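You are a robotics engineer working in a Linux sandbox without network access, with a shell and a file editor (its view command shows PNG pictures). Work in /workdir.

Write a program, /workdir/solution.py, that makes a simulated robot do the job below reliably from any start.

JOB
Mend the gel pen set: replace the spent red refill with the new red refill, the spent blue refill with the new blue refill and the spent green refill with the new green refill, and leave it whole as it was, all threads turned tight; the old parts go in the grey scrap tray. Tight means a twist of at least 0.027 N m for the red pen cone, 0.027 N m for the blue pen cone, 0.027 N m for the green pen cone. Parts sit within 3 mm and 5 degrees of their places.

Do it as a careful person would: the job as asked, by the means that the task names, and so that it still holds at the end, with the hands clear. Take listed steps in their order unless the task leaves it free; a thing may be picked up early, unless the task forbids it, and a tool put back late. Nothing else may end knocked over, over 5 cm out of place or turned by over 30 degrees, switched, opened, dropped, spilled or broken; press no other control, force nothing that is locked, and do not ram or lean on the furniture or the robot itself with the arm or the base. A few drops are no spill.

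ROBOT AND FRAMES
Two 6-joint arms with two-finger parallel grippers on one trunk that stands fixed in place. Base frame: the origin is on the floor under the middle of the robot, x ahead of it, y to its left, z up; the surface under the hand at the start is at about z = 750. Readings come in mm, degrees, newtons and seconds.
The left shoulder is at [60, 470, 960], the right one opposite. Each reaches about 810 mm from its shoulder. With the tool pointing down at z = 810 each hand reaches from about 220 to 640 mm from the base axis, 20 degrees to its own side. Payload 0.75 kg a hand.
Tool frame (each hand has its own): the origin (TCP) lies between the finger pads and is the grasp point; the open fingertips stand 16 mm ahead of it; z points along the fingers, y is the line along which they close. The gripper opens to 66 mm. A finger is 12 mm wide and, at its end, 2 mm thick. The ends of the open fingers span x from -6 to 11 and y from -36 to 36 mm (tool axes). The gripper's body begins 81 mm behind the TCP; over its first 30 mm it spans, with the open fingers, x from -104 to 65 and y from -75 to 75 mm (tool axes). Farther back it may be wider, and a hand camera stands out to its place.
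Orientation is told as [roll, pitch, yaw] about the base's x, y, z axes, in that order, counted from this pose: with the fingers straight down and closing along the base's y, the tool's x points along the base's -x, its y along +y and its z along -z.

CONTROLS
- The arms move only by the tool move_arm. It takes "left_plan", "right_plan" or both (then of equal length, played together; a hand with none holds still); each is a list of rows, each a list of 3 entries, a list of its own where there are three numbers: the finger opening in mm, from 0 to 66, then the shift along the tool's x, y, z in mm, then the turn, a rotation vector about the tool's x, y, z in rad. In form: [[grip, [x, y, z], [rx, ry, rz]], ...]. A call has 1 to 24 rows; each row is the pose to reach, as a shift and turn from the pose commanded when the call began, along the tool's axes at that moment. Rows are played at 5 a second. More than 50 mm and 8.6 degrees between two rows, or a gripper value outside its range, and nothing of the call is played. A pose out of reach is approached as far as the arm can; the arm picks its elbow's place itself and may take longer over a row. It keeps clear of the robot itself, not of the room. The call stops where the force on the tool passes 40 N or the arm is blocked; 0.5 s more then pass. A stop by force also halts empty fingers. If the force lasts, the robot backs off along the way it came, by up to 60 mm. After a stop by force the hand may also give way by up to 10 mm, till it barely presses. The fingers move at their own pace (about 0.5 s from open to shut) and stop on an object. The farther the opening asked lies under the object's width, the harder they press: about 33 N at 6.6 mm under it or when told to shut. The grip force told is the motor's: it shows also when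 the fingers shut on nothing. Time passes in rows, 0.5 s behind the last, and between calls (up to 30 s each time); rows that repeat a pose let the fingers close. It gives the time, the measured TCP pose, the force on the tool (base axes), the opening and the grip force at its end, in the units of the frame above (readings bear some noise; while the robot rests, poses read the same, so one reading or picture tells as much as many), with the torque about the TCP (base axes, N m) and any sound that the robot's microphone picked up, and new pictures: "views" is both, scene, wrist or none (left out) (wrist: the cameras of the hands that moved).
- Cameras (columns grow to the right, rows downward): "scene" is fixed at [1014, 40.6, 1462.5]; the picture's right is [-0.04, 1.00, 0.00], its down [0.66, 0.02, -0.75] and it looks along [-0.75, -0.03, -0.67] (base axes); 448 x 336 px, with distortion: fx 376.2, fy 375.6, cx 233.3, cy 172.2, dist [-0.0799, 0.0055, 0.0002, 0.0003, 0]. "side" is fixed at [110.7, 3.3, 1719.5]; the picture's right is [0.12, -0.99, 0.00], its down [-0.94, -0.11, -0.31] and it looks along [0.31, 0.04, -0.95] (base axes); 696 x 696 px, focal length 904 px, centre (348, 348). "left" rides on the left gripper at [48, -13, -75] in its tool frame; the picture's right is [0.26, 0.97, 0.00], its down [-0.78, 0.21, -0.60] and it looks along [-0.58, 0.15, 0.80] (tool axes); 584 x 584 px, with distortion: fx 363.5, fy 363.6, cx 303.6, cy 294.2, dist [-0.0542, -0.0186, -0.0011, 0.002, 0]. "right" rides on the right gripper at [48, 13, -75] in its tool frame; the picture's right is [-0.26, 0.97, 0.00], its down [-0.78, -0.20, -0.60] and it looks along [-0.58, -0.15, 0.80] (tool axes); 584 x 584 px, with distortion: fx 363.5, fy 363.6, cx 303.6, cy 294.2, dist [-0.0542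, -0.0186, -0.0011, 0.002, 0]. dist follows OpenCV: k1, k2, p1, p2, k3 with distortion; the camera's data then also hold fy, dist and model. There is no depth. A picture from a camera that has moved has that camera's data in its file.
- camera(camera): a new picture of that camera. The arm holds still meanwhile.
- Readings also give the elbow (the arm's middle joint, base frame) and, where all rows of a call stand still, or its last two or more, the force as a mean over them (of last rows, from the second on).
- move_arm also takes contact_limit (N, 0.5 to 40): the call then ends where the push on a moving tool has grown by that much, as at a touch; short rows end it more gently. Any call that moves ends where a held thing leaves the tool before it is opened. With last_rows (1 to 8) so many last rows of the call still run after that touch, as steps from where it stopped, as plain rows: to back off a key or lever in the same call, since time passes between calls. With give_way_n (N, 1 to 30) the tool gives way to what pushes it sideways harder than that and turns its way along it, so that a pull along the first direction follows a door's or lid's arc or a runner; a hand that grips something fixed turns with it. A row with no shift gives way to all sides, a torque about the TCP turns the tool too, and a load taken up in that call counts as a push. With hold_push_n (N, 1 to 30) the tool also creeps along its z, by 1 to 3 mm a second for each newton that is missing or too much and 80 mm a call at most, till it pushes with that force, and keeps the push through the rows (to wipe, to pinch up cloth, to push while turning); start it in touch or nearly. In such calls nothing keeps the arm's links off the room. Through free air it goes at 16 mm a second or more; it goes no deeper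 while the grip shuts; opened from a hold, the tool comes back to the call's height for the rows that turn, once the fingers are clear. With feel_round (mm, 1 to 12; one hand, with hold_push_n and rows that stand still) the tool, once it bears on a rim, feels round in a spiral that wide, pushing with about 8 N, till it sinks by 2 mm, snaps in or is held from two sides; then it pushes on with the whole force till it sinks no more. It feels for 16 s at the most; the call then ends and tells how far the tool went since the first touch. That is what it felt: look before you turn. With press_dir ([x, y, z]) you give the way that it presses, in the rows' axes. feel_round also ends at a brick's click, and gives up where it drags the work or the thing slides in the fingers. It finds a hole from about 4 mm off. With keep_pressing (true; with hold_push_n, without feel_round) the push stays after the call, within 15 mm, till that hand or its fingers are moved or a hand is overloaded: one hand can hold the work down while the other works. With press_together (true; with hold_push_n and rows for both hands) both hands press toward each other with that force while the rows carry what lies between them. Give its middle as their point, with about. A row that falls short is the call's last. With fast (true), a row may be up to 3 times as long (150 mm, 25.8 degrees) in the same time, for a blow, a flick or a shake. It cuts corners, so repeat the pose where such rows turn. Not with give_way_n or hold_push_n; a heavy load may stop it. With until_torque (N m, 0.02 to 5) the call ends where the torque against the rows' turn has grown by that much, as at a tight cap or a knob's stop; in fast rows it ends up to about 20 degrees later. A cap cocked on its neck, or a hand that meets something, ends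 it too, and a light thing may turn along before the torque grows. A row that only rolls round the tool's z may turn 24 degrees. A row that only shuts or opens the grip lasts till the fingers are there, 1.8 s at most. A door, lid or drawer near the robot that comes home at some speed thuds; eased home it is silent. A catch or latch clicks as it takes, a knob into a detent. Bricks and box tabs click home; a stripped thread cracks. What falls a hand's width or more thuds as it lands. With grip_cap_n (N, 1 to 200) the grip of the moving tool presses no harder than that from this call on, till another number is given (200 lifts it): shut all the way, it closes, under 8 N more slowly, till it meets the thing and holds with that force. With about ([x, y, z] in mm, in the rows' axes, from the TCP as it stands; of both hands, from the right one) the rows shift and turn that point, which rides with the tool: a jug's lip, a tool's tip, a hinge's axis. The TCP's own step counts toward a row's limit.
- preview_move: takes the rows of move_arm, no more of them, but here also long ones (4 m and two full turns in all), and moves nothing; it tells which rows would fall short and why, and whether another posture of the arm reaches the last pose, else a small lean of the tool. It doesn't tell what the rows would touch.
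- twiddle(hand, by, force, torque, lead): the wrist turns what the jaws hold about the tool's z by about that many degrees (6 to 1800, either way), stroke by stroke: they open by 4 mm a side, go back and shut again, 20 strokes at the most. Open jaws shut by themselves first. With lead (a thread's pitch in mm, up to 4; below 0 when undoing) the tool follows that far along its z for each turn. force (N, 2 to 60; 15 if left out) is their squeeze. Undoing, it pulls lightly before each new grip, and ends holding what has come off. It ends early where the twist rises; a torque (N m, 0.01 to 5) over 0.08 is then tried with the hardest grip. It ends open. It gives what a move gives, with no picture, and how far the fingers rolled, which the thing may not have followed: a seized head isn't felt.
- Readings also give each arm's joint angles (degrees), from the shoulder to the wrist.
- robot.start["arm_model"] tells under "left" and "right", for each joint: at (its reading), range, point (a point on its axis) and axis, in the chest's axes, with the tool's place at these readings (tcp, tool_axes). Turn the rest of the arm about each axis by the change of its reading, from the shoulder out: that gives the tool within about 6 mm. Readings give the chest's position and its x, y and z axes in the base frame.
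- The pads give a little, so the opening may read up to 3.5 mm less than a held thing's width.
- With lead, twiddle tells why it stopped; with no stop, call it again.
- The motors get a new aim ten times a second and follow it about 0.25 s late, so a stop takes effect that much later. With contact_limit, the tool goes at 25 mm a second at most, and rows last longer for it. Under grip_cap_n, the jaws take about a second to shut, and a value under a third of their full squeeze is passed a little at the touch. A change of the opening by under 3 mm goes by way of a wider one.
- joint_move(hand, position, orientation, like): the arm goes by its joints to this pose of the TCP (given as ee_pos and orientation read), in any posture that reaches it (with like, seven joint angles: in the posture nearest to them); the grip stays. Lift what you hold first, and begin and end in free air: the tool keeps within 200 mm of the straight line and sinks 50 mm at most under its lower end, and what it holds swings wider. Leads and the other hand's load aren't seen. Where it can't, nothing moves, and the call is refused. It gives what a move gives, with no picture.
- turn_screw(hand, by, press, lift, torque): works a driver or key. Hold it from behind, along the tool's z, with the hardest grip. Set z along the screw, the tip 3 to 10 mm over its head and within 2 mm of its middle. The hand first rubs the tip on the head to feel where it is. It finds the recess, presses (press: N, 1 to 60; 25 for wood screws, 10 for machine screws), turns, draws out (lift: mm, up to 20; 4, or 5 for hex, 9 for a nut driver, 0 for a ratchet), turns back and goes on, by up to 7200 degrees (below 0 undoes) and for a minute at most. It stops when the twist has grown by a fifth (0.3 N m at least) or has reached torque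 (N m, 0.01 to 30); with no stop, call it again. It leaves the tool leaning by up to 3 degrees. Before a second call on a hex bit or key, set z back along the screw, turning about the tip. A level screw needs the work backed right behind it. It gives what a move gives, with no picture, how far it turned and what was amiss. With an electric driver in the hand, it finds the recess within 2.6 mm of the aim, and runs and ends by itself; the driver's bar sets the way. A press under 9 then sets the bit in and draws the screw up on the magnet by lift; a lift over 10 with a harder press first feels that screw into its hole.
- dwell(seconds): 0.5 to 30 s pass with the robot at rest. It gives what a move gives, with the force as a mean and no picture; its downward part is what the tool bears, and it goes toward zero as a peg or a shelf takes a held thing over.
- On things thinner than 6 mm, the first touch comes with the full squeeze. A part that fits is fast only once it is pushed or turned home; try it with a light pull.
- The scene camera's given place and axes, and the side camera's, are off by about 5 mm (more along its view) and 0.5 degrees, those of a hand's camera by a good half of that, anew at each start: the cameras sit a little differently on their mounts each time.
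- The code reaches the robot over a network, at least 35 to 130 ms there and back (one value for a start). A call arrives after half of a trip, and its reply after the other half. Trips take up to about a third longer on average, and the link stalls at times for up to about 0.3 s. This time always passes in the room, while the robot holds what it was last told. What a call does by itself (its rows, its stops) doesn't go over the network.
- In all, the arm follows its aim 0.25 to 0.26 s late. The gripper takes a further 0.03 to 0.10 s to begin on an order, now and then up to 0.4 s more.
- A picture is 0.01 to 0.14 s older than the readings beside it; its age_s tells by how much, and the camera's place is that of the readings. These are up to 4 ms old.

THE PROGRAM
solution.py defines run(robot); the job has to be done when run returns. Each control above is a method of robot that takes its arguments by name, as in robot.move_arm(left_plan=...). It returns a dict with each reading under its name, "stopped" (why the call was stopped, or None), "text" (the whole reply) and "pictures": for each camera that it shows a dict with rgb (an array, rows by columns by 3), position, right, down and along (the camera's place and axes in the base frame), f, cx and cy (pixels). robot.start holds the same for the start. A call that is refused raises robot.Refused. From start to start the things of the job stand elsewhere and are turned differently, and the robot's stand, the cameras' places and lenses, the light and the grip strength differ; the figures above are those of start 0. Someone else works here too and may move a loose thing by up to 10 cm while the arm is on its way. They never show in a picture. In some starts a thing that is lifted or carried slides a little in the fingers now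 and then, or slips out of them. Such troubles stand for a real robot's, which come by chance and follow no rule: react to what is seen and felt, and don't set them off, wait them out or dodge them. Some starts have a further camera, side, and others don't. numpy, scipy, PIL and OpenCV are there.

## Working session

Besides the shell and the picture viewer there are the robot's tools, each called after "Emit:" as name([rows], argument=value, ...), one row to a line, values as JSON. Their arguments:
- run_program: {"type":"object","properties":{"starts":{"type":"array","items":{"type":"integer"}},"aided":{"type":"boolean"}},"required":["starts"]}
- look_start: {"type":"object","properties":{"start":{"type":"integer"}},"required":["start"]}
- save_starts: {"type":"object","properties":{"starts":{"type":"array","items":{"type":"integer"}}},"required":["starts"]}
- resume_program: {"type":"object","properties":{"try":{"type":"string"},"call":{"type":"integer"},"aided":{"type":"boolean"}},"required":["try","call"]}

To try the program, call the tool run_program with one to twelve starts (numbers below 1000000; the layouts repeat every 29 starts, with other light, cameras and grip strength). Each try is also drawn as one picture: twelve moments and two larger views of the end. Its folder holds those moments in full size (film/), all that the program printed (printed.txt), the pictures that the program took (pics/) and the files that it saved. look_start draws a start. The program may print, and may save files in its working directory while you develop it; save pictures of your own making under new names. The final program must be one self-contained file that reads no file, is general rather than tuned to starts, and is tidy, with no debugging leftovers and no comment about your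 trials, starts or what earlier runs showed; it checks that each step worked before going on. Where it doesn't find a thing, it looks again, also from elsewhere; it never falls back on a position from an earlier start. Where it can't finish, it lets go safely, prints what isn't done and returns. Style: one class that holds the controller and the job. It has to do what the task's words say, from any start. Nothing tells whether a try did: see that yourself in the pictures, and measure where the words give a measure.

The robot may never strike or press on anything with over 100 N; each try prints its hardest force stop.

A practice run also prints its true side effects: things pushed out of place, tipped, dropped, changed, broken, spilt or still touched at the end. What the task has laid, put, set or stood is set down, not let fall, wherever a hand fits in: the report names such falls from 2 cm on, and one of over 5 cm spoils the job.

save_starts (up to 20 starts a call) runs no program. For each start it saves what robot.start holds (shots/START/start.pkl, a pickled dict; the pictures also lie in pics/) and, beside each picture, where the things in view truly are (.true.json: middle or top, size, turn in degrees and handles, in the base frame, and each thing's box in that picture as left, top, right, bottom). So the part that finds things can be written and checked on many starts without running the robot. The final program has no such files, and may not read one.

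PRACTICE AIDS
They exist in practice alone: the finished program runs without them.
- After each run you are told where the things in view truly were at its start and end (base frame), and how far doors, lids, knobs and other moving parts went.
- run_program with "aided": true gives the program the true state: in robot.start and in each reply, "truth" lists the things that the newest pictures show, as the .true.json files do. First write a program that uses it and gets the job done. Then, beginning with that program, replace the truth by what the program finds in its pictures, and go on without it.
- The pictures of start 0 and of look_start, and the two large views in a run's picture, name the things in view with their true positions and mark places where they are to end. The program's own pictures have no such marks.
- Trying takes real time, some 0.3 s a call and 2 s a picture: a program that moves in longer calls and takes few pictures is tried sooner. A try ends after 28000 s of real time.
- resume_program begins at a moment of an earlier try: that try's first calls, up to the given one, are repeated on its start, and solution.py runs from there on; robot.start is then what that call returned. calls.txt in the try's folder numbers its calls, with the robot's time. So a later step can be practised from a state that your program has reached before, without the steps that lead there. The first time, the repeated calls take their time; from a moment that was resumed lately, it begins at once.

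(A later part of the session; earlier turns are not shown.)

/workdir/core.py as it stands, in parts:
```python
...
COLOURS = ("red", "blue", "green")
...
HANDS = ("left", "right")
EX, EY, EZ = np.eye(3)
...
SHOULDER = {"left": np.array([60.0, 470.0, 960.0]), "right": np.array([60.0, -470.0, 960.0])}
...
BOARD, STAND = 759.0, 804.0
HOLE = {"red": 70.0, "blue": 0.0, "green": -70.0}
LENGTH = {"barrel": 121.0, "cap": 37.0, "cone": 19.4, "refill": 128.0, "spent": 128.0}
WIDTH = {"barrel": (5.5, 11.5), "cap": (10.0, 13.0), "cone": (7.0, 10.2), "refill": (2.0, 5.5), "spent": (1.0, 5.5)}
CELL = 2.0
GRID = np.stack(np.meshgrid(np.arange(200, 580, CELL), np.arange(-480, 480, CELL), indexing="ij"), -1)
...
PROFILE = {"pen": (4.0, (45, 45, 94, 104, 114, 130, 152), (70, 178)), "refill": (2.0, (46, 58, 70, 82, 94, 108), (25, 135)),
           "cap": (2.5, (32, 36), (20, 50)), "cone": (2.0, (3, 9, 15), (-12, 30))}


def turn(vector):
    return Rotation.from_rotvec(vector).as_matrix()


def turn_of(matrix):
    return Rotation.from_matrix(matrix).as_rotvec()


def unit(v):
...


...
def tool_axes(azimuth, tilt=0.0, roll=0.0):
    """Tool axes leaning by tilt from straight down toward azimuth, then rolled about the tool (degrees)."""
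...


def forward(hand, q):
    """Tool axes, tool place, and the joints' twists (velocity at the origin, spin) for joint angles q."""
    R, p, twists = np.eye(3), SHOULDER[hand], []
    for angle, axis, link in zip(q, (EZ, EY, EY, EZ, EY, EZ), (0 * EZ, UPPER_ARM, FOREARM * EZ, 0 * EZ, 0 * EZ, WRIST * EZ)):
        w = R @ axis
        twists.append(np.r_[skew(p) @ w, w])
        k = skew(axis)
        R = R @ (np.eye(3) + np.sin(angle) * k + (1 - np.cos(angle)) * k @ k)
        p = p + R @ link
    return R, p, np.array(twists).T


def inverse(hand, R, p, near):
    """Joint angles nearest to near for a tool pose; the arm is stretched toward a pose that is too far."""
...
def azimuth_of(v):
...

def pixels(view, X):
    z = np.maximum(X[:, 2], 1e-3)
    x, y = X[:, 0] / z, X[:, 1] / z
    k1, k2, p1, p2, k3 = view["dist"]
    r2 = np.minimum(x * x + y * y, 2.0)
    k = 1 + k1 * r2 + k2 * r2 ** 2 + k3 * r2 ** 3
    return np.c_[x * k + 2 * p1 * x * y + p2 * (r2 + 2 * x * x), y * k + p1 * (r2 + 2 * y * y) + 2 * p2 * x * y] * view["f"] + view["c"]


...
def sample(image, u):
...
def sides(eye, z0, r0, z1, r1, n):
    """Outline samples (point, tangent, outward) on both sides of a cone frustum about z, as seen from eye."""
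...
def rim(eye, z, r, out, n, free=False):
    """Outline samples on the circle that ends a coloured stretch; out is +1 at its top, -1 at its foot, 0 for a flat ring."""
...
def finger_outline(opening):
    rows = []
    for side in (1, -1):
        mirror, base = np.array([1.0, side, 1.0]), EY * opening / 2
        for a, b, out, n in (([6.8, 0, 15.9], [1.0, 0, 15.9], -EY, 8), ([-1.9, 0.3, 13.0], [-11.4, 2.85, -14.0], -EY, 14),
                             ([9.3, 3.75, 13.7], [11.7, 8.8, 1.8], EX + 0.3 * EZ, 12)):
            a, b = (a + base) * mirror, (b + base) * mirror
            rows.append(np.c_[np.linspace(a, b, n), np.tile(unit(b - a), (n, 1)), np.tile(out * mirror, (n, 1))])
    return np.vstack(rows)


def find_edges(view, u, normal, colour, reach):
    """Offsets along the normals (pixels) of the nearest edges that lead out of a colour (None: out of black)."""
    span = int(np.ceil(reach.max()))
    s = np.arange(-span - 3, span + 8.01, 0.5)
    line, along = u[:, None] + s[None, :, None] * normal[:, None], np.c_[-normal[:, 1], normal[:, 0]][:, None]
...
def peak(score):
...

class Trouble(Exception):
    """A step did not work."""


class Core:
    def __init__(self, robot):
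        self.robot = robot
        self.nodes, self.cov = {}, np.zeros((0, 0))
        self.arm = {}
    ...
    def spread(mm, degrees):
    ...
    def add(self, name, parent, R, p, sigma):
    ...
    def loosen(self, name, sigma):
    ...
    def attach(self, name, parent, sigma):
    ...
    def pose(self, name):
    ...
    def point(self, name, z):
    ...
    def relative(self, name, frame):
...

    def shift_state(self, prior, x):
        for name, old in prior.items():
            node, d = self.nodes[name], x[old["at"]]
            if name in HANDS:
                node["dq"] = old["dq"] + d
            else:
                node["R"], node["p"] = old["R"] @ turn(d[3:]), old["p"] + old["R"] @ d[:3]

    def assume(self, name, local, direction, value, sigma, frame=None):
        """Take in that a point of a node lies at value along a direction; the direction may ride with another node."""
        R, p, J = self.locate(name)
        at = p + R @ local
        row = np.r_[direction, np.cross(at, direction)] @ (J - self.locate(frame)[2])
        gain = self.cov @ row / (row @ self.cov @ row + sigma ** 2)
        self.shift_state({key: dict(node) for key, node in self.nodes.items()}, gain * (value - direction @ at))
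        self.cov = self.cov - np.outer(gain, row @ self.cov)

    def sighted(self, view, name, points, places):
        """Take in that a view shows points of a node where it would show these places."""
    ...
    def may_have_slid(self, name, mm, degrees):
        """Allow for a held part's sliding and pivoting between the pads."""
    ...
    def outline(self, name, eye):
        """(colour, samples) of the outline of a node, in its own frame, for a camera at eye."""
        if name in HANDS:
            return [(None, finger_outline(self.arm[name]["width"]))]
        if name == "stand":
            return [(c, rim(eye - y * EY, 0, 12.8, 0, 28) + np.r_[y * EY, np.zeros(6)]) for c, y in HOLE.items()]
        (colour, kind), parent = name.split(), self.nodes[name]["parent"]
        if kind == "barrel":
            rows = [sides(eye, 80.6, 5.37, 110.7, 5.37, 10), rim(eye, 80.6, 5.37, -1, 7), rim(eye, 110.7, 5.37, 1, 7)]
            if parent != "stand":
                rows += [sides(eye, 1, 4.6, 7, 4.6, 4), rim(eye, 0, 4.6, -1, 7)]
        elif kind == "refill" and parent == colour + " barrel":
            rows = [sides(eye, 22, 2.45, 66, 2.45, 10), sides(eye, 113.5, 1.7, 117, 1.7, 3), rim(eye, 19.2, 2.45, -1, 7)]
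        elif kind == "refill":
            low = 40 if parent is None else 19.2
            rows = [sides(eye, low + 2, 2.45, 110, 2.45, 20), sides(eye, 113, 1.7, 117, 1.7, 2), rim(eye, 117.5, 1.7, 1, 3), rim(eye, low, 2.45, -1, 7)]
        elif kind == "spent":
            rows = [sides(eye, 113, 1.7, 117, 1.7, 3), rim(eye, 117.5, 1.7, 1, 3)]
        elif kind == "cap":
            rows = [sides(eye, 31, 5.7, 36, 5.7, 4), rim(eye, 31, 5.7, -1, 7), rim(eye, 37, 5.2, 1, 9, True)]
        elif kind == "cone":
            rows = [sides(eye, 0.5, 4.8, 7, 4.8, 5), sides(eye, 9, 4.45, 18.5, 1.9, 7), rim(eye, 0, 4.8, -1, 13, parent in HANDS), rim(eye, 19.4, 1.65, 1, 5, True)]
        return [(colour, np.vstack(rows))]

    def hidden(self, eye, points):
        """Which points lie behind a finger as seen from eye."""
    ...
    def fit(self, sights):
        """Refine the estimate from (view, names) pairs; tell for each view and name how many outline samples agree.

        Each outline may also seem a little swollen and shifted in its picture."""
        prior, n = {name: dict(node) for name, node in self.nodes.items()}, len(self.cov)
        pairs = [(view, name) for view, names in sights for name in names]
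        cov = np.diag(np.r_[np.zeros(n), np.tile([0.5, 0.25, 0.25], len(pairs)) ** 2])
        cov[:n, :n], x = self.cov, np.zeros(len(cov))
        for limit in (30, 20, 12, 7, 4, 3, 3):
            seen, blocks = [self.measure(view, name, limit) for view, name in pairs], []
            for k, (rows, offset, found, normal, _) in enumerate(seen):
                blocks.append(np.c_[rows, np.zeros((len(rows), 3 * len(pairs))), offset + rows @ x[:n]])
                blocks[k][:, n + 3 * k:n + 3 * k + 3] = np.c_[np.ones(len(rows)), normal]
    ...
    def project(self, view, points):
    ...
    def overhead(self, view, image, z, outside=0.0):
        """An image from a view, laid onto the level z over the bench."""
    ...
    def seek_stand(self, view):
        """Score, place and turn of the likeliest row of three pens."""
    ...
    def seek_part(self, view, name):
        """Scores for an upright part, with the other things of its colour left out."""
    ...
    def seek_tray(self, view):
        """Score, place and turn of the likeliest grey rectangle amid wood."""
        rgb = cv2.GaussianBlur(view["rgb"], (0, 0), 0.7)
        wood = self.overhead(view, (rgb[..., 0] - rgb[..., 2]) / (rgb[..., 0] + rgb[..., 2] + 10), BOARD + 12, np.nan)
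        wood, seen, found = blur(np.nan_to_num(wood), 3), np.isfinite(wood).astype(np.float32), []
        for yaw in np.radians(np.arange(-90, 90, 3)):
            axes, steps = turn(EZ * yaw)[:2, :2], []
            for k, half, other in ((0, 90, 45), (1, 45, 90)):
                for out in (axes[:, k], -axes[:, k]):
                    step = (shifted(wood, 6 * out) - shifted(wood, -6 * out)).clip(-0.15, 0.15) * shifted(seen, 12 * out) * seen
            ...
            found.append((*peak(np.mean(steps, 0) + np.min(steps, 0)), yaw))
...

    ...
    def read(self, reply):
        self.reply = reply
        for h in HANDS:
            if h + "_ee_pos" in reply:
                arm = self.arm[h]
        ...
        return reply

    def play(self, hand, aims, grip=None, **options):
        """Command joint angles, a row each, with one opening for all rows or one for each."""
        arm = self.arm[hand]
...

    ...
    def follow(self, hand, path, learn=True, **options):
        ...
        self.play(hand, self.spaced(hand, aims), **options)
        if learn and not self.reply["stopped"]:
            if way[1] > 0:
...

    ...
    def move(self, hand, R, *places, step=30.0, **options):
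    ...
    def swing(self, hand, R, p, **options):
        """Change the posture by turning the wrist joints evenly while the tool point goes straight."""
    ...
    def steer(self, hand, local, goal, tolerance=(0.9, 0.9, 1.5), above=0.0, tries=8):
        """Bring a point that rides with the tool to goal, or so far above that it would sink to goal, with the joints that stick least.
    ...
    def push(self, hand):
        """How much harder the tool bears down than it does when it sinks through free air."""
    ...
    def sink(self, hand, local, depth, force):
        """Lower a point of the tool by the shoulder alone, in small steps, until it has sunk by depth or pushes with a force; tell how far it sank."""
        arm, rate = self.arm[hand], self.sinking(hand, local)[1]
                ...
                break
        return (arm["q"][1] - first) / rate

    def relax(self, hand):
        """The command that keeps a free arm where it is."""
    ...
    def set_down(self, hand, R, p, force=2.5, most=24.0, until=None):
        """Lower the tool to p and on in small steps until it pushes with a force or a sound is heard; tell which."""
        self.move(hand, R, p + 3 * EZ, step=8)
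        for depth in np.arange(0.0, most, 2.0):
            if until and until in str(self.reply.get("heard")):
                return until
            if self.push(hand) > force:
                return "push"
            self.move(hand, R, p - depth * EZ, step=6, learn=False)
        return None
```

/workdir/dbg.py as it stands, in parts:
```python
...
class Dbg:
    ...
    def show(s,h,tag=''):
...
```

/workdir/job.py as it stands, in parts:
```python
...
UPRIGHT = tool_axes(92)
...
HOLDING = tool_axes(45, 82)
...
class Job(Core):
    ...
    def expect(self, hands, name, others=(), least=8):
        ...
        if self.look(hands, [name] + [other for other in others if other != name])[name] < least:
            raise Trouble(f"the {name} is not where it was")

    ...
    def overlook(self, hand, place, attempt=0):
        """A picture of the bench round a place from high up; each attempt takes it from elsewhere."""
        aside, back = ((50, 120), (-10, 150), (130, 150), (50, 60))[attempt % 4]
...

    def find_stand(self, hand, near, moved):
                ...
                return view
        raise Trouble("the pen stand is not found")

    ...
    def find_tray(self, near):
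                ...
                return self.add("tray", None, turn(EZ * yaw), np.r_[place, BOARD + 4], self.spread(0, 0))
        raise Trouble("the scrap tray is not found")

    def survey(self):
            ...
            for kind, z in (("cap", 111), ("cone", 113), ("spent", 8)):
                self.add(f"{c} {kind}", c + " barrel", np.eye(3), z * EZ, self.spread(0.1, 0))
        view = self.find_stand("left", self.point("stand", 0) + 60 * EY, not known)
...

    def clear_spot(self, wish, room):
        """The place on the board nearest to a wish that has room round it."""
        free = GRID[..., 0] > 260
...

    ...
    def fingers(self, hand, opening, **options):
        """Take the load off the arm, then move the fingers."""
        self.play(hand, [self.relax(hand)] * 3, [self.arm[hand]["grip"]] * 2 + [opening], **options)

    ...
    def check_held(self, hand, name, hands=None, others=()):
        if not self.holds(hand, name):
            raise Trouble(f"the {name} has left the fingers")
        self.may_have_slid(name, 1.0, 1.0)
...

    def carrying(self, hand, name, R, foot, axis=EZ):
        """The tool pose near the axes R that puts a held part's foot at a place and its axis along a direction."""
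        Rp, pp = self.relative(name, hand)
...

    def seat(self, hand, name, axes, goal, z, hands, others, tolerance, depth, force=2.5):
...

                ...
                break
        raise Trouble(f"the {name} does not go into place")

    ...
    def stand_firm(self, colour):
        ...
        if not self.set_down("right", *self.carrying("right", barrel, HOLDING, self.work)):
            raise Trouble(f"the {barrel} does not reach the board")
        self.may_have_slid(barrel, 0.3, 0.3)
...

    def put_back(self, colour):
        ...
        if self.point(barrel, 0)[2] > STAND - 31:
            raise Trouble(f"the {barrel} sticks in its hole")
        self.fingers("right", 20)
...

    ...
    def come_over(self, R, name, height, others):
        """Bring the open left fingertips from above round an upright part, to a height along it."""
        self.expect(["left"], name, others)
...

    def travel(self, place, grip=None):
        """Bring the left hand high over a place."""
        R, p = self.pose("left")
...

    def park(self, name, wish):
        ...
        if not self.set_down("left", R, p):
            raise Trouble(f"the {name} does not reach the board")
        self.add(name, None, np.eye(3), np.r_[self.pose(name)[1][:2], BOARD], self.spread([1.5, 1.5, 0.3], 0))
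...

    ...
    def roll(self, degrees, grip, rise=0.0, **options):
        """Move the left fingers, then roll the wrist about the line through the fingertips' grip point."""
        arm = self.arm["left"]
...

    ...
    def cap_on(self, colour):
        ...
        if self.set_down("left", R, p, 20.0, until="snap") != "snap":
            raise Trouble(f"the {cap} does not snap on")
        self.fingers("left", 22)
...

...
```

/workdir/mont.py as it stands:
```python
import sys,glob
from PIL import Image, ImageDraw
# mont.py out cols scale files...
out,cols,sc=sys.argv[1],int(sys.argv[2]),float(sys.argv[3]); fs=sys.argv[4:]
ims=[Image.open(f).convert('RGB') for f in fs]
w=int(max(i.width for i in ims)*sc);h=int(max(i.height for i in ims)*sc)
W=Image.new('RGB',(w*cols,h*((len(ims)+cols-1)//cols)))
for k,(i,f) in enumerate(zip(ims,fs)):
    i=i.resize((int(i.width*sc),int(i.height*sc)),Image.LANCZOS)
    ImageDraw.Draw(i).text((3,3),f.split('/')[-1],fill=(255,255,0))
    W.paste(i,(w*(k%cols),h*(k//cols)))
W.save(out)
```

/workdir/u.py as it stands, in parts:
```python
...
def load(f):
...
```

View /workdir/m.png

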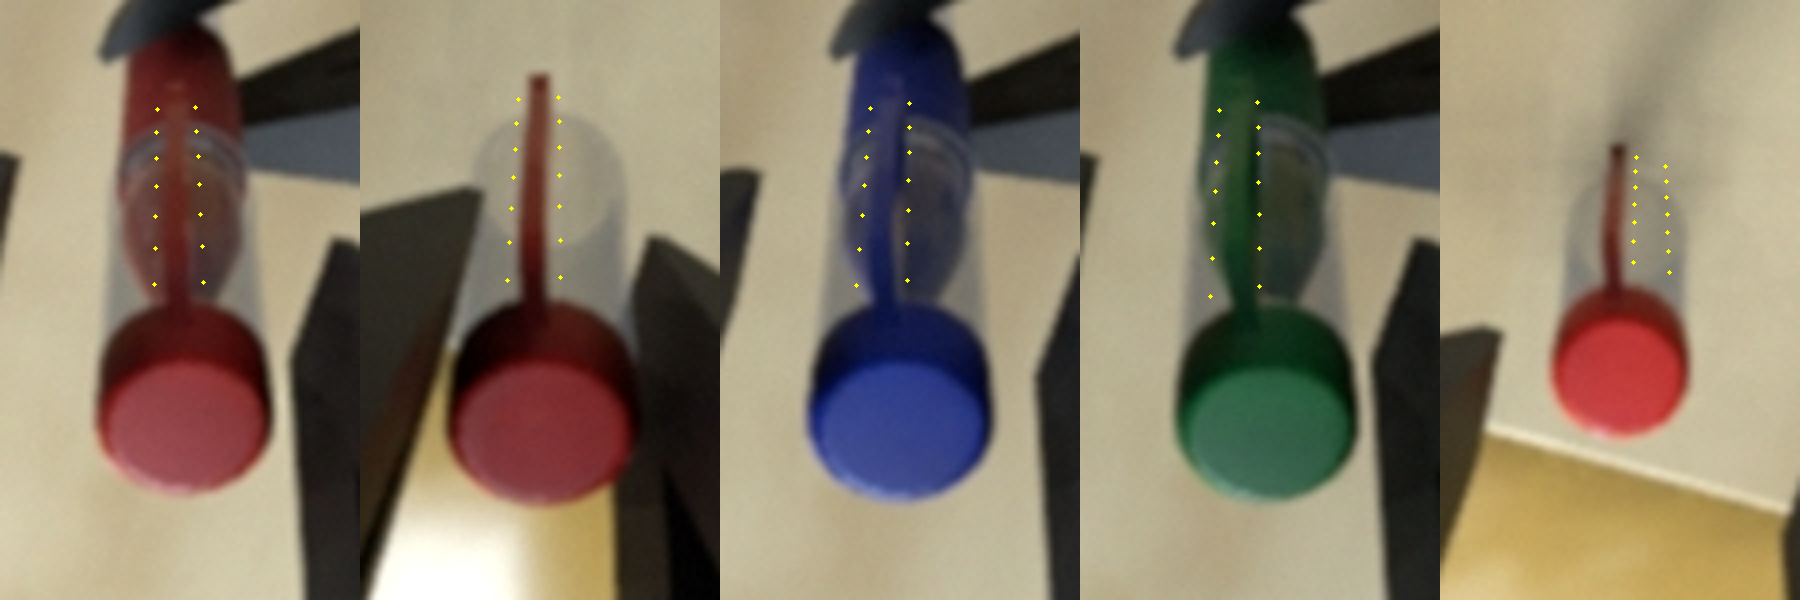

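```bash
cd /workdir && cat > capyaw.py <<'E'
import re,glob,sys
for d in sorted(glob.glob(f'runs/{sys.argv[1]}_*')):
    out={};step=col=None
    for l in open(d+'/log.txt'):
        if l.startswith('=='):
            w=l.split(); step=w[1]; col=w[2] if len(w)>2 else col; out.setdefault(col,[]).append([step[:5],[]])
        m=re.match(r'\s+TRUE (\w+) cap \[.*?\] y (\S+)',l)
        if m and m[1]==col: 
            v=out[col][-1][1]; y=int(float(m[2]))
            if not v or v[-1]!=y: v.append(y)
    for c,o in out.items():
        if sum(s=='withd' for s,_ in o): print(d[9:],c[0],' '.join(f"{s}{v}" for s,v in o if v and s in('uncap','cap_o','put_b') ).replace(', ',' '))
E
python3 capyaw.py 031
```

```text
start1 r uncap[-70 -69] cap_o[-69 -72] put_b[-90]
start1 b uncap[-66 -64] cap_o[-64 -68 -67] put_b[-90]
start1 g uncap[-62 -61] cap_o[-61 -63 -62] put_b[-89]
start10 r uncap[-75 -76] cap_o[-76 -77 -78] put_b[-90]
start10 b uncap[-72 -71] cap_o[-71 -76 -75] put_b[-92]
start10 g uncap[-68 -67 -68] cap_o[-68 -67] put_b[-88]
start20 r uncap[-75 -100 -99] cap_o[-99 -101 -100] put_b[-112]
start20 b uncap[-72] cap_o[-72 -75 -74] put_b[-90]
start20 g uncap[-68] cap_o[-68 -70 -71 -70] put_b[-90]
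start3 r uncap[-77] cap_o[-77 -79 -78 -79] put_b[-91]
start3 b uncap[-72 -73] cap_o[-73 -74] put_b[-90]
start3 g uncap[-68 -67 -68] cap_o[-68] put_b[-89]
start5 r uncap[-74] cap_o[-74 -78 -79 -78] put_b[-91]
start5 b uncap[-71 -70 -71] cap_o[-71 -77 -76 -75] put_b[-93]
start5 g uncap[-69 -54] cap_o[-54 -56] put_b[-76]
start6 r uncap[-76] cap_o[-76 -78 -79 -78 -79] put_b[-92]
```

```bash
cd /workdir && grep -h TRIAL runs/032_start6/log.txt | head -1 | cut -c100-400; grep -h -o "stopped[^{]*" runs/0[0-3]*/log.txt 2>/dev/null | sed 's/[0-9.]\+/N/g' | cut -c1-90 | sort | uniq -c | sort -rn | head; python3 - <<'E'
from u import *
import pickle
st=pickle.load(open('shots/0/start.pkl','rb'))
print([j['range'] for j in st['arm_model']['left']['joints']] if 'joints' in st['arm_model']['left'] else st['arm_model']['left'])
E
d=runs/031_start1; ls $d/pics | head -5; python3 mont.py m.png 3 0.4 $d/fit001_left.jpg $d/fit006_right.jpg $d/fit015_left.jpg
```

```text
 in row 9 (left hand): the torque grew by the amount asked; the commanded pose is now the measured one
     23 stopped in row N (left hand): the torque grew by the amount asked; the commanded pose is n
     23 stopped in row N (left hand): the torque grew by the amount asked; the 
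      3 stopped in row N (left hand): the held thing left the tool; the commanded pose is now the 
      2 stopped in row N (left hand): the held thing left the tool; the comman 
      2 stopped in row N (left hand)': 'the held thing left the tool; the commanded pose is now th
      1 stopped in row N (left hand): the torque grew by the amount asked; th 
      1 stopped in row N (left hand): the force on the tool passed its limit at N N (the readings 
{'at': [41.24, 9.72, 0.0, 82.13, -0.03, 89.0, 41.09], 'range': [[-175.0, 175.0], [-104.0, 70.0], [0.0, 0.0], [2.0, 178.0], [-175.0, 175.0], [-105.0, 126.0], [-175.0, 175.0]], 'point': [[60.0, 470.0, -48.0], [60.0, 470.0, 0.0], [60.0, 470.0, 0.0], [142.2, 397.9, 285.6], [292.5, 266.1, 279.2], [367.7, 200.2, 276.0], [366.5, 201.3, 171.3]], 'axis': [[0.0, 0.0, -1.0], [0.6593, 0.7519, 0.0], [0.0, 0.0, 0.0], [0.6593, 0.7519, 0.0], [-0.7515, 0.6589, 0.0322], [0.6593, 0.7519, 0.0004], [0.0108, -0.01, 0.9999]], 'slides': [False, False, False, False, False, False, False], 'tcp': [365.6, 202.3, 76.3], 'tool_axes': [[-0.9999, 0.0019, 0.01], [0.002, 0.9999, 0.01], [-0.01, 0.01, -0.9999]]}
000_left.json
000_left.png
000_right.json
000_right.png
000_scene.json
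```

View /workdir/m.png

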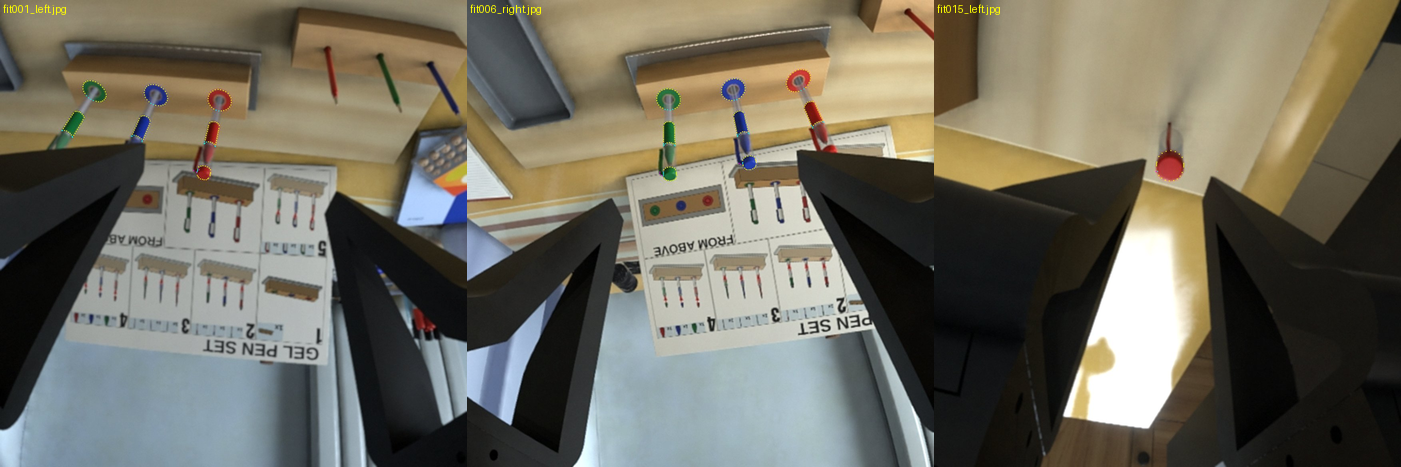

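```bash
cd /workdir && cp core.py old/core32.py && cp job.py old/job32.py && python3 - <<'E'
s=open('core.py').read()
def rep(a,b,n=1):
    global s
    assert s.count(a)==n,(a,s.count(a)); s=s.replace(a,b)
rep('''class Trouble(Exception):
    """A step did not work."""


class Core:
    def __init__(self, robot):
        self.robot = robot
''','''def require(condition, trouble):
    if not condition:
        raise RuntimeError(trouble)


class PenMender:
    """The right hand holds the barrel and draws the spent refill; the left hand works on the barrel's top."""

    def __init__(self, robot):
        self.robot = robot
        self.standing, self.shaken, self.sounds = None, False, ""
        self.wound, self.fast, self.lost, self.spots = dict.fromkeys(COLOURS, THREAD), set(), set(), {}
''')
rep('''WIDTH = {"barrel": (5.5, 11.5), "cap": (10.0, 13.0), "cone": (7.0, 10.2), "refill": (2.0, 5.5), "spent": (1.0, 5.5)}
''','''WIDTH = {"barrel": (5.5, 11.5), "cap": (10.0, 13.0), "cone": (7.0, 9.9), "refill": (2.0, 5.5), "spent": (0.9, 5.0)}
SEAT = {"cap": 111.0, "cone": 113.0, "refill": 8.0, "spent": 8.0}
CLIP = -8.5 * EY
THREAD, LEAD = 722.0, 1.5 / 360
TIGHT = 0.027
''')
rep('''           "cap": (2.5, (32, 36), (20, 50)), "cone": (2.0, (3, 9, 15), (-12, 30))}
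''','''           "cap": (2.5, (32, 36), (20, 50)), "cone": (2.0, (3, 9, 15), (-12, 30))}

SIDE = {"left": 1, "right": -1}
PADS, TIPS, PINCH = np.array([[3.0, 0, 11.0], [2.0, 0, 14.0], [4.0, 0, 12.0]])
TRAVEL, CLEAR = 950.0, 920.0
WORK, PARKING = (330, 70), {"cap": (285, 225), "cone": (285, 175)}
TWIST_GRIP = 22
''')
rep('''def forward(hand, q):''','''UPRIGHT, HOLDING = tool_axes(92), tool_axes(45, 82)


def forward(hand, q):''')
rep('''def pixels(view, X):''','''def warmth(rgb):
    return (rgb[..., 0] - rgb[..., 2]) / (rgb[..., 0] + rgb[..., 2] + 10)


def pixels(view, X):''')
rep('''        rgb = cv2.GaussianBlur(view["rgb"], (0, 0), 0.7)
        wood = self.overhead(view, (rgb[..., 0] - rgb[..., 2]) / (rgb[..., 0] + rgb[..., 2] + 10), BOARD + 12, np.nan)
''','''        wood = self.overhead(view, warmth(cv2.GaussianBlur(view["rgb"], (0, 0), 0.7)), BOARD + 12, np.nan)
''')
rep('''rim(eye, 37, 5.2, 1, 9, True)]
''','''rim(eye, 37, 5.2, 1, 9, True)]
            if parent != colour + " barrel" and unit(eye[:2]) @ unit(CLIP[:2]) > 0.7:
                rows.append(sides(eye - CLIP, 6, 0.75, 24, 0.75, 5) + np.r_[CLIP, np.zeros(6)])
''')
rep('''    def shift_state(self, prior, x):''','''    def snapshot(self):
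        return {name: dict(node) for name, node in self.nodes.items()}, self.cov.copy()

    def restore(self, snapshot):
        self.nodes, self.cov = {name: dict(node) for name, node in snapshot[0].items()}, snapshot[1].copy()

    def shift_state(self, prior, x):''')
rep('''self.shift_state({key: dict(node) for key, node in self.nodes.items()}, gain''','''self.shift_state(self.snapshot()[0], gain''')
rep('''prior, n = {name: dict(node) for name, node in self.nodes.items()}, len(self.cov)''','''prior, n = self.snapshot()[0], len(self.cov)''')
rep('''        self.reply = reply
        for h in HANDS:''','''        self.reply = reply
        self.sounds += str(reply.get("heard") or "")
        for h in HANDS:''')
rep('''            rows = []
            for arm["aim"], arm["grip"] in zip(aims[k:k + 24], grips[k:]):
                R, p, _ = forward(hand, arm["aim"])
                rows.append([float(arm["grip"]), (R0.T @ (p - p0)).tolist(), turn_of(R0.T @ R).tolist()])
            self.read(self.robot.move_arm(**{hand + "_plan": rows}, **options))
            if self.reply["stopped"]:
                arm["aim"] = arm["q"].copy()
                break
        return self.reply

    def grip(self, hand, opening, **options):
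        self.play(hand, [self.arm[hand]["aim"]], opening, **options)
        return self.arm[hand]["width"]
''','''            rows = []
            for aim, opening in zip(aims[k:k + 24], grips[k:]):
                R, p, _ = forward(hand, aim)
                rows.append([float(opening), (R0.T @ (p - p0)).tolist(), turn_of(R0.T @ R).tolist()])
            stopped = self.read(self.robot.move_arm(**{hand + "_plan": rows}, **options))["stopped"]
            arm["aim"], arm["grip"] = arm["q"].copy() if stopped else aim, opening
            if stopped:
                require("until_torque" in options and "torque" in stopped, stopped)
                return True
        return False
''')
rep('''"""Command joint angles, a row each, with one opening for all rows or one for each."""''','''"""Command joint angles, a row each, with one opening for all rows or one for each; tell whether a torque ended it."""''')
rep('''        if learn and not self.reply["stopped"]:''','''        if learn:''')
rep('''until it has sunk by depth or pushes with a force; tell how far it sank."""''','''until it has sunk by depth or pushes with a force."""''')
rep('''                break
        return (arm["q"][1] - first) / rate
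''','''                break
''')
rep('''        """Lower the tool to p and on in small steps until it pushes with a force or a sound is heard; tell which."""
        self.move(hand, R, p + 3 * EZ, step=8)
        for depth in np.arange(0.0, most, 2.0):
            if until and until in str(self.reply.get("heard")):
                return until
            if self.push(hand) > force:
                return "push"
            self.move(hand, R, p - depth * EZ, step=6, learn=False)
        return None
''','''        """Lower the tool to p and on in small steps until it pushes with a force or a sound is heard; tell whether it did."""
        self.move(hand, R, p + 3 * EZ, step=8)
        for depth in np.arange(0.0, most, 2.0):
            if self.push(hand) > force or (until and until in self.sounds):
                return True
            self.move(hand, R, p - depth * EZ, step=6, learn=False)
        return False
''')
open('head.py','w').write(s.rstrip()+'\n')
E
cat > tail.py <<'E'

    # looking
    def sights(self, hands, names):
        """Pictures from hand cameras, each with the things to fit in it. From below, caps and cones are too dark to fit."""
        if self.standing:
            self.assume(self.standing, 0 * EZ, EZ, BOARD, 0.3)
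        names = list(dict.fromkeys(names))
        for name in names:
            if self.nodes[name]["parent"] in HANDS:
                self.may_have_slid(name, 0.3, 0.6)
        return [(self.view(h), [name for name in names if h == "left" or not name.endswith(("cap", "cone"))] + [h] * (self.arm[h]["width"] > 60))
                for h in hands]

    def sees(self, sights, name, least):
        """Fit the sights, provided that they show a thing about where it is thought to be."""
        before = self.snapshot()
        if self.fit(sights)[name] >= least:
            return True
        self.restore(before)
        return False

    def expect(self, hands, name, others=(), least=8):
        require(self.sees(self.sights(hands, [name, *others]), name, least), f"the {name} is not where it was")

    def check_held(self, hand, name, hands, others=(), least=4):
        """Insist that a part is still held, and find how it has slid or pivoted between the pads."""
        require(self.holds(hand, name), f"the {name} has left the fingers")
        sights = self.sights(hands, [name, *others])
        self.may_have_slid(name, 1.0, 1.0)
        before, best = self.snapshot(), None
        for slide, pivot in [(0, 0)] + [(mm, 0) for mm in (-14, -7, 7, 14)] + [(0, degrees) for degrees in (-14, -7, 7, 14)]:
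            self.restore(before)
            node, spin = self.nodes[name], turn(EY * np.radians(pivot))
            node["R"], node["p"] = spin @ node["R"], PADS + spin @ (node["p"] - PADS + node["R"][:, 2] * slide)
            if slide or pivot:
                self.may_have_slid(name, 1.5, 2.0)
            agree = self.fit(sights)[name] - 6 * bool(slide or pivot)
            if best is None or agree > best[0]:
                best = agree, self.snapshot()
        self.restore(best[1] if best[0] >= least else before)
        require(best[0] >= least, f"the {name} is not seen in the fingers")

    def parent(self, name):
        return self.nodes[name]["parent"]

    def parts(self, parent):
        return [name for name, node in self.nodes.items() if node["parent"] == parent and name.startswith(COLOURS)]

    def landmarks(self):
        barrels = self.parts("stand")
        return ["stand"] + barrels + [name for barrel in barrels for name in self.parts(barrel) if name.endswith("cap")]

    def hole(self, colour):
        R, p = self.pose("stand")
        return p + R[:, 1] * HOLE[colour]

    def set_home(self, name, sigma):
        """From now on a part sits where it belongs."""
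        colour, kind = name.split()
        if kind == "barrel":
            self.add(name, "stand", np.eye(3), np.array([0, HOLE[colour], -37.0]), sigma)
        else:
            self.add(name, colour + " barrel", np.eye(3), SEAT[kind] * EZ, sigma)

    def overlook(self, hand, place, attempt=0):
        """A picture of the bench round a place from high up; each attempt takes it from elsewhere."""
        aside, back, tilt = ((50, 120, 0), (-10, 150, -12), (130, 150, -5), (50, 60, 5))[attempt]
        p = np.array([np.clip(place[0] - back, 260, 400), np.clip(place[1] * SIDE[hand] + aside, -60, 360) * SIDE[hand], 1040])
        self.rise(hand)
        self.swing(hand, tool_axes(-SIDE[hand] * 10, np.clip((place[0] - p[0]) / 6 + tilt, 0, 20)), p)
        return self.view(hand)

    def find_stand(self, hand, near, moved):
        for attempt in range(4):
            view, before = self.overlook(hand, near, attempt), self.snapshot()
            score, place, yaw = self.seek_stand(view)
            if score < 0.2:
                continue
            R, p = turn(EZ * yaw), np.r_[place, STAND]
            if moved:
                self.add("stand", None, R, p, self.spread([30, 30, 0.2], [0, 0, 5]))
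            points = np.array([[0, y, 55.0] for y in HOLE.values()])
            self.sighted(view, "stand", points, p + points @ R.T)
            if sum(self.fit([(view, self.landmarks())]).values()) > 60:
                if self.arm[hand]["width"] > 60:
                    self.fit([(view, [hand])])
                return view
            self.restore(before)
        raise RuntimeError("the pen stand is not found")

    def find_part(self, name, near, view=None):
        """Find a refill in its block, or a cap or cone that stands on the board; tell whether it was found."""
        for attempt in range(4):
            view = view if view and not attempt else self.overlook("left", near, attempt)
            scores, before = self.seek_part(view, name), self.snapshot()
            for _ in range(3):
                score, place = peak(scores)
                if score < 0.12:
                    break
                self.add(name, None, np.eye(3), np.r_[place, BOARD], self.spread([2.5, 2.5, 0.2], [0.5, 0.5, 10]))
                if self.sees([(view, [name])], name, 22 if name.endswith("refill") else 12):
                    return True
                scores[np.linalg.norm(GRID - place, axis=2) < 25] = 0
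            if name in before[0]:
                self.nodes[name].update(before[0][name])
        return False

    def find_tray(self, near):
        for attempt in range(4):
            view = self.overlook("right", near, attempt)
            score, place, yaw = self.seek_tray(view)
            if score > 0.15:
                self.add("tray", None, turn(EZ * yaw), np.r_[place, BOARD + 4], self.spread(0, 0))
                self.grey = np.median(self.tray_floor(view))
                return
        raise RuntimeError("the scrap tray is not found")

    def tray_floor(self, view):
        """How warm in colour the places look where the floor of the tray should show."""
        R, p = self.pose("tray")
        points = p + np.mgrid[-66:67:12, -24:25:8, :1].reshape(3, -1).T @ R.T
        (Rc, eye), u = self.pose(view["camera"]), self.project(view, points)
        shown = ((points - eye) @ Rc[:, 2] > 20) & (u > 2).all(1) & (u < np.array(view["rgb"].shape[1::-1]) - 3).all(1) & ~self.hidden(eye, points)
        return sample(warmth(cv2.GaussianBlur(view["rgb"], (0, 0), 2)), u[None])[0][shown]

    def survey(self):
        scene = self.view("scene", self.robot.start)
        score, place, yaw = self.seek_stand(scene)
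        known = score > 0.2
        self.add("stand", None, turn(EZ * yaw), np.r_[place if known else GRID.mean((0, 1)), STAND], self.spread([10, 10, 0.2], [0, 0, 2]))
        for c in COLOURS:
            self.set_home(c + " barrel", self.spread([0.2, 0.2, 0.1], [0.3, 0.3, 0]))
            for kind in ("cap", "cone", "spent"):
                self.set_home(f"{c} {kind}", self.spread(0.1, 0))
        view = self.find_stand("left", self.point("stand", 0) + 60 * EY, not known)
        for c in COLOURS:
            require(self.find_part(c + " refill", self.point("stand", 0) + [-40, 200, 0], view), f"the new {c} refill is not found")
            view = view if self.pose("left")[1] is view else self.view("left")
        self.rest("left")
        self.find_stand("right", self.point("stand", 0), False)
        self.find_tray(self.seek_tray(scene)[1])
        self.work = self.clear_spot(WORK, 35)

    def clear_spot(self, wish, room):
        """The place on the board nearest to a wish that has room round it."""
        free = GRID[..., 0] > 260
        for name in ["stand", "tray"] + self.parts(None):
            R, p = self.pose(name)
            half = {"stand": (32, 115), "tray": (90, 45)}.get(name, (22, 22) if name.endswith("refill") else (6, 6))
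            free &= np.linalg.norm((np.abs((GRID - p[:2]) @ R[:2, :2]) - half).clip(0), axis=2) > room
        return np.r_[peak(np.where(free, -np.linalg.norm(GRID - wish, axis=2), -np.inf))[1], BOARD]

    # handling
    def safe_height(self, hand):
        """The height of the tool at which it, and what it holds, passes over everything on the bench."""
        return max([TRAVEL] + [CLEAR + self.pose(hand)[1][2] - self.point(name, 0)[2] for name in self.parts(hand)])

    def rise(self, hand):
        """Lift a hand to a safe height; an empty one draws back along its fingers as it goes."""
        R, p = self.pose(hand)
        lift, back = self.safe_height(hand) - p[2], -R[:, 2] * [1, 1, 0] * (not self.parts(hand))
        if lift > 10:
            self.move(hand, R, p + 25 * back + 4 * EZ, p + 55 * back + min(lift, 20) * EZ, p + 70 * back + lift * EZ)

    def go(self, hand, R, p, grip=None):
        """Take a hand over the things on the bench to a pose, unless it is there."""
        R0, p0 = self.pose(hand)
        if np.linalg.norm(p - p0) > 8 or np.linalg.norm(turn_of(R0.T @ R)) > 0.1 or grip not in (None, self.arm[hand]["grip"]):
            self.rise(hand)
            self.swing(hand, R, p, grip=grip)

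    def rest(self, hand):
        self.go(hand, UPRIGHT if hand == "left" else tool_axes(40, 20), np.array([300.0, SIDE[hand] * 260.0, max(1010, self.safe_height(hand))]))

    def fingers(self, hand, opening, **options):
        """Take the load off the arm, then move the fingers."""
        self.play(hand, [self.relax(hand)] * 3, [self.arm[hand]["grip"]] * 2 + [opening], **options)

    def holds(self, hand, name):
        low, high = WIDTH[name.split()[1]]
        return low < self.arm[hand]["width"] < high

    def close_on(self, hand, local, name, height, force=200, tolerance=(0.9, 0.9, 1.4)):
        """Shut the fingers on an upright part at a height along it. Their width tells when they are too low or too high."""
        opening = self.arm[hand]["grip"]
        for _ in range(3):
            self.steer(hand, local, self.point(name, height), tolerance)
            self.fingers(hand, 0, grip_cap_n=force)
            if self.holds(hand, name):
                return
            width = self.arm[hand]["width"]
            self.fingers(hand, opening)
            if width < 0.8:
                break
            self.nodes[name]["p"] = self.nodes[name]["p"] + 2.5 * np.sign(width - np.mean(WIDTH[name.split()[1]])) * EZ
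        raise RuntimeError(f"the fingers miss the {name}")

    def hold(self, hand, name, height):
        """From now on a part, gripped at a height along it, rides with a hand."""
        R, p = self.relative(name, hand)
        at = (p + R[:, 2] * height) * [1, 0, 1]
        R = turn(np.cross(R[:, 2], unit(R[:, 2] * [1, 0, 1]))) @ R
        self.add(name, hand, R, at - R[:, 2] * height, self.spread(0.3, [0.4, 0.4, 10 * name.endswith("cap")]))
        self.may_have_slid(name, 1.0, 1.0)

    def carrying(self, hand, name, R, foot, axis=EZ):
        """The tool pose near the axes R that puts a held part's foot at a place and its axis along a direction."""
        Rp, pp = self.relative(name, hand)
        for _ in range(2):
            R = turn(np.cross((R @ Rp)[:, 2], axis)) @ R
        return R, foot - R @ pp

    def mouth(self, name):
        """The middle of the opening that a part's foot has to enter or go over."""
        colour, kind = name.split()
        return self.hole(colour) if kind == "barrel" else self.point(colour + " barrel", LENGTH["barrel"])

    def seat(self, hand, name, axes, hands, others, tolerance, depth, force=2.5):
        """Lead the foot of a held part into or over its opening by depth, trying again where it lands on the rim."""
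        def aim(height):
            return self.carrying(hand, name, axes, self.mouth(name) + height * EZ, self.pose(others[0])[0][:, 2])

        def sunk():
            return self.mouth(name)[2] - self.point(name, 0)[2]

        for attempt in range(12):
            R, p = aim(5)
            self.move(hand, R, p + 5 * EZ, p, step=5)
            aside = turn(EZ * 2.4 * attempt) @ EX * tolerance * min(attempt // 3, 2)
            for ease in (1.0, 1.4):
                self.expect(hands, name, others, 6)
                foot = self.relative(name, hand)[1]
                if not self.steer(hand, foot, self.mouth(name) + aside, (tolerance * ease, tolerance * ease, 2.0), above=4.5):
                    break
            deep = depth > 8
            self.sink(hand, foot, (5 if deep else depth + 2) - sunk(), force)
            if deep and sunk() > 1.5:
                self.move(hand, *aim(-depth), step=4, learn=False)
            self.check_held(hand, name, hands, others)
            if sunk() > depth / 2:
                return
            if deep and self.push(hand) > force:
                self.may_have_slid(name, 1.0, 0.3)
                self.assume(name, 0 * EZ, EZ, self.mouth(name)[2], 0.8, others[0])
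        raise RuntimeError(f"the {name} does not go into place")

    # the barrel and the spent refill, in the right hand
    def level(self, colour):
        """Axes of the right tool for gripping a pen in the stand from the side."""
        return tool_axes(azimuth_of(self.hole(colour) - SHOULDER["right"]) - 23, 82)

    def watch(self, colour):
        self.go("left", tool_axes(-60, 25), self.hole(colour) + [-45, 105, 150], 66)

    def come_beside(self, colour):
        """Bring the open right fingers round a barrel in the stand, unless they are there."""
        barrel, R = colour + " barrel", self.level(colour)
        if np.linalg.norm(self.pose("right")[1] + R @ PADS - self.point(barrel, 82)) < 15:
            return
        back = unit(R[:, 2] * [-1, -1, 0])
        self.rest("left")
        self.go("right", R, self.point(barrel, 82) + back * 70 + 110 * EZ, 26)
        self.move("right", R, self.point(barrel, 92) + back * 70, self.point(barrel, 92) + back * 45)
        self.loosen("stand", self.spread([1.5, 1.5, 0], [0, 0, 0.5]))
        self.expect(["right"], barrel, self.landmarks())
        self.move("right", R, self.point(barrel, 82) - R @ PADS, step=15)

    def grip_barrel(self, colour):
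        barrel = colour + " barrel"
        self.come_beside(colour)
        self.expect(["right"], barrel, self.landmarks())
        self.close_on("right", PADS, barrel, 82, tolerance=(1.2, 0.9, 1.5))
        self.hold("right", barrel, 82)

    def lift_barrel(self, barrel):
        """Lift the held barrel over the stand's top, and draw it back from between the pens."""
        (R, p), foot = self.pose("right"), self.point(barrel, 0)
        self.standing, p = None, p + max(STAND + 16 - foot[2], 0) * EZ
        self.move("right", R, p, step=12)
        require(self.holds("right", barrel), f"the {barrel} has left the fingers")
        back = foot[0] + 75 - self.hole(barrel.split()[0])[0]
        if back > 5:
            self.move("right", R, p - back * EX)

    def to_work(self, colour):
        """Stand the held barrel upright on the board, which then takes the pushes of the left hand."""
        barrel = colour + " barrel"
        self.rise("left")
        if np.linalg.norm((self.point(barrel, 0) - self.work)[:2]) > 20:
            self.rest("left")
            self.lift_barrel(barrel)
            R, p = self.carrying("right", barrel, HOLDING, self.work)
            self.move("right", R, p + 55 * EZ, p + 14 * EZ)
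        for attempt in range(3):
            self.standing = None
            require(self.set_down("right", *self.carrying("right", barrel, HOLDING, self.work)), f"the {barrel} does not reach the board")
            self.may_have_slid(barrel, max(0.3, abs(self.point(barrel, 0)[2] - BOARD) - 2), 0.3)
            self.standing = barrel
            self.travel(self.work, None if self.parts("left") else 22)
            self.check_held("right", barrel, HANDS, [name for name in self.parts(barrel) if name.endswith("cap")], 8)
            if self.pose(barrel)[0][2, 2] > np.cos(np.radians(3)):
                break

    def put_back(self, colour):
        barrel = colour + " barrel"
        self.rest("left")
        self.lift_barrel(barrel)
        R, p = self.carrying("right", barrel, self.level(colour), self.hole(colour) + 20 * EZ)
        self.move("right", R, p - 75 * EX, p)
        self.watch(colour)
        self.loosen("stand", self.spread([1.5, 1.5, 0], [0, 0, 0.5]))
        self.check_held("right", barrel, HANDS, self.landmarks(), 8)
        self.expect(["left"], "stand", [barrel] + self.landmarks(), 20)
        self.seat("right", barrel, self.level(colour), ["left"], self.landmarks(), 0.8, 12)
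        self.set_down("right", *self.carrying("right", barrel, self.level(colour), self.hole(colour) - 37 * EZ))
        self.check_held("right", barrel, ["left"], self.landmarks())
        require(self.point(barrel, 0)[2] < STAND - 31, f"the {barrel} sticks in its hole")
        self.fingers("right", 20)
        self.set_home(barrel, self.spread([0.7, 0.7, 0.1], [1.0, 1.0, 0]))
        self.expect(HANDS, barrel, self.landmarks())

    def draw_spent(self, colour):
        barrel, spent, R = colour + " barrel", colour + " spent", self.level(colour)
        self.come_beside(colour)
        self.watch(colour)
        self.move("right", R, self.point(spent, 121.5) - R @ PINCH, step=15)
        self.expect(HANDS, barrel, self.landmarks() + [spent])
        self.close_on("right", PINCH, spent, 121.5, tolerance=(1.5, 1.0, 1.0))
        self.hold("right", spent, 121.5)
        R, p = self.pose("right")
        for height, step in ((20, 5), (135, 12)):
            self.move("right", R, p + height * EZ, step=step)
            require(self.holds("right", spent), f"the {spent} has left the fingers")
        self.expect(["left"], barrel, self.landmarks())
        self.move("right", R, p + 155 * EZ, p + 155 * EZ - 70 * EX)

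    def scrap(self, colour):
        spent = colour + " spent"
        self.rest("left")
        self.find_tray(self.point("tray", 0))
        Rt, pt = self.pose("tray")
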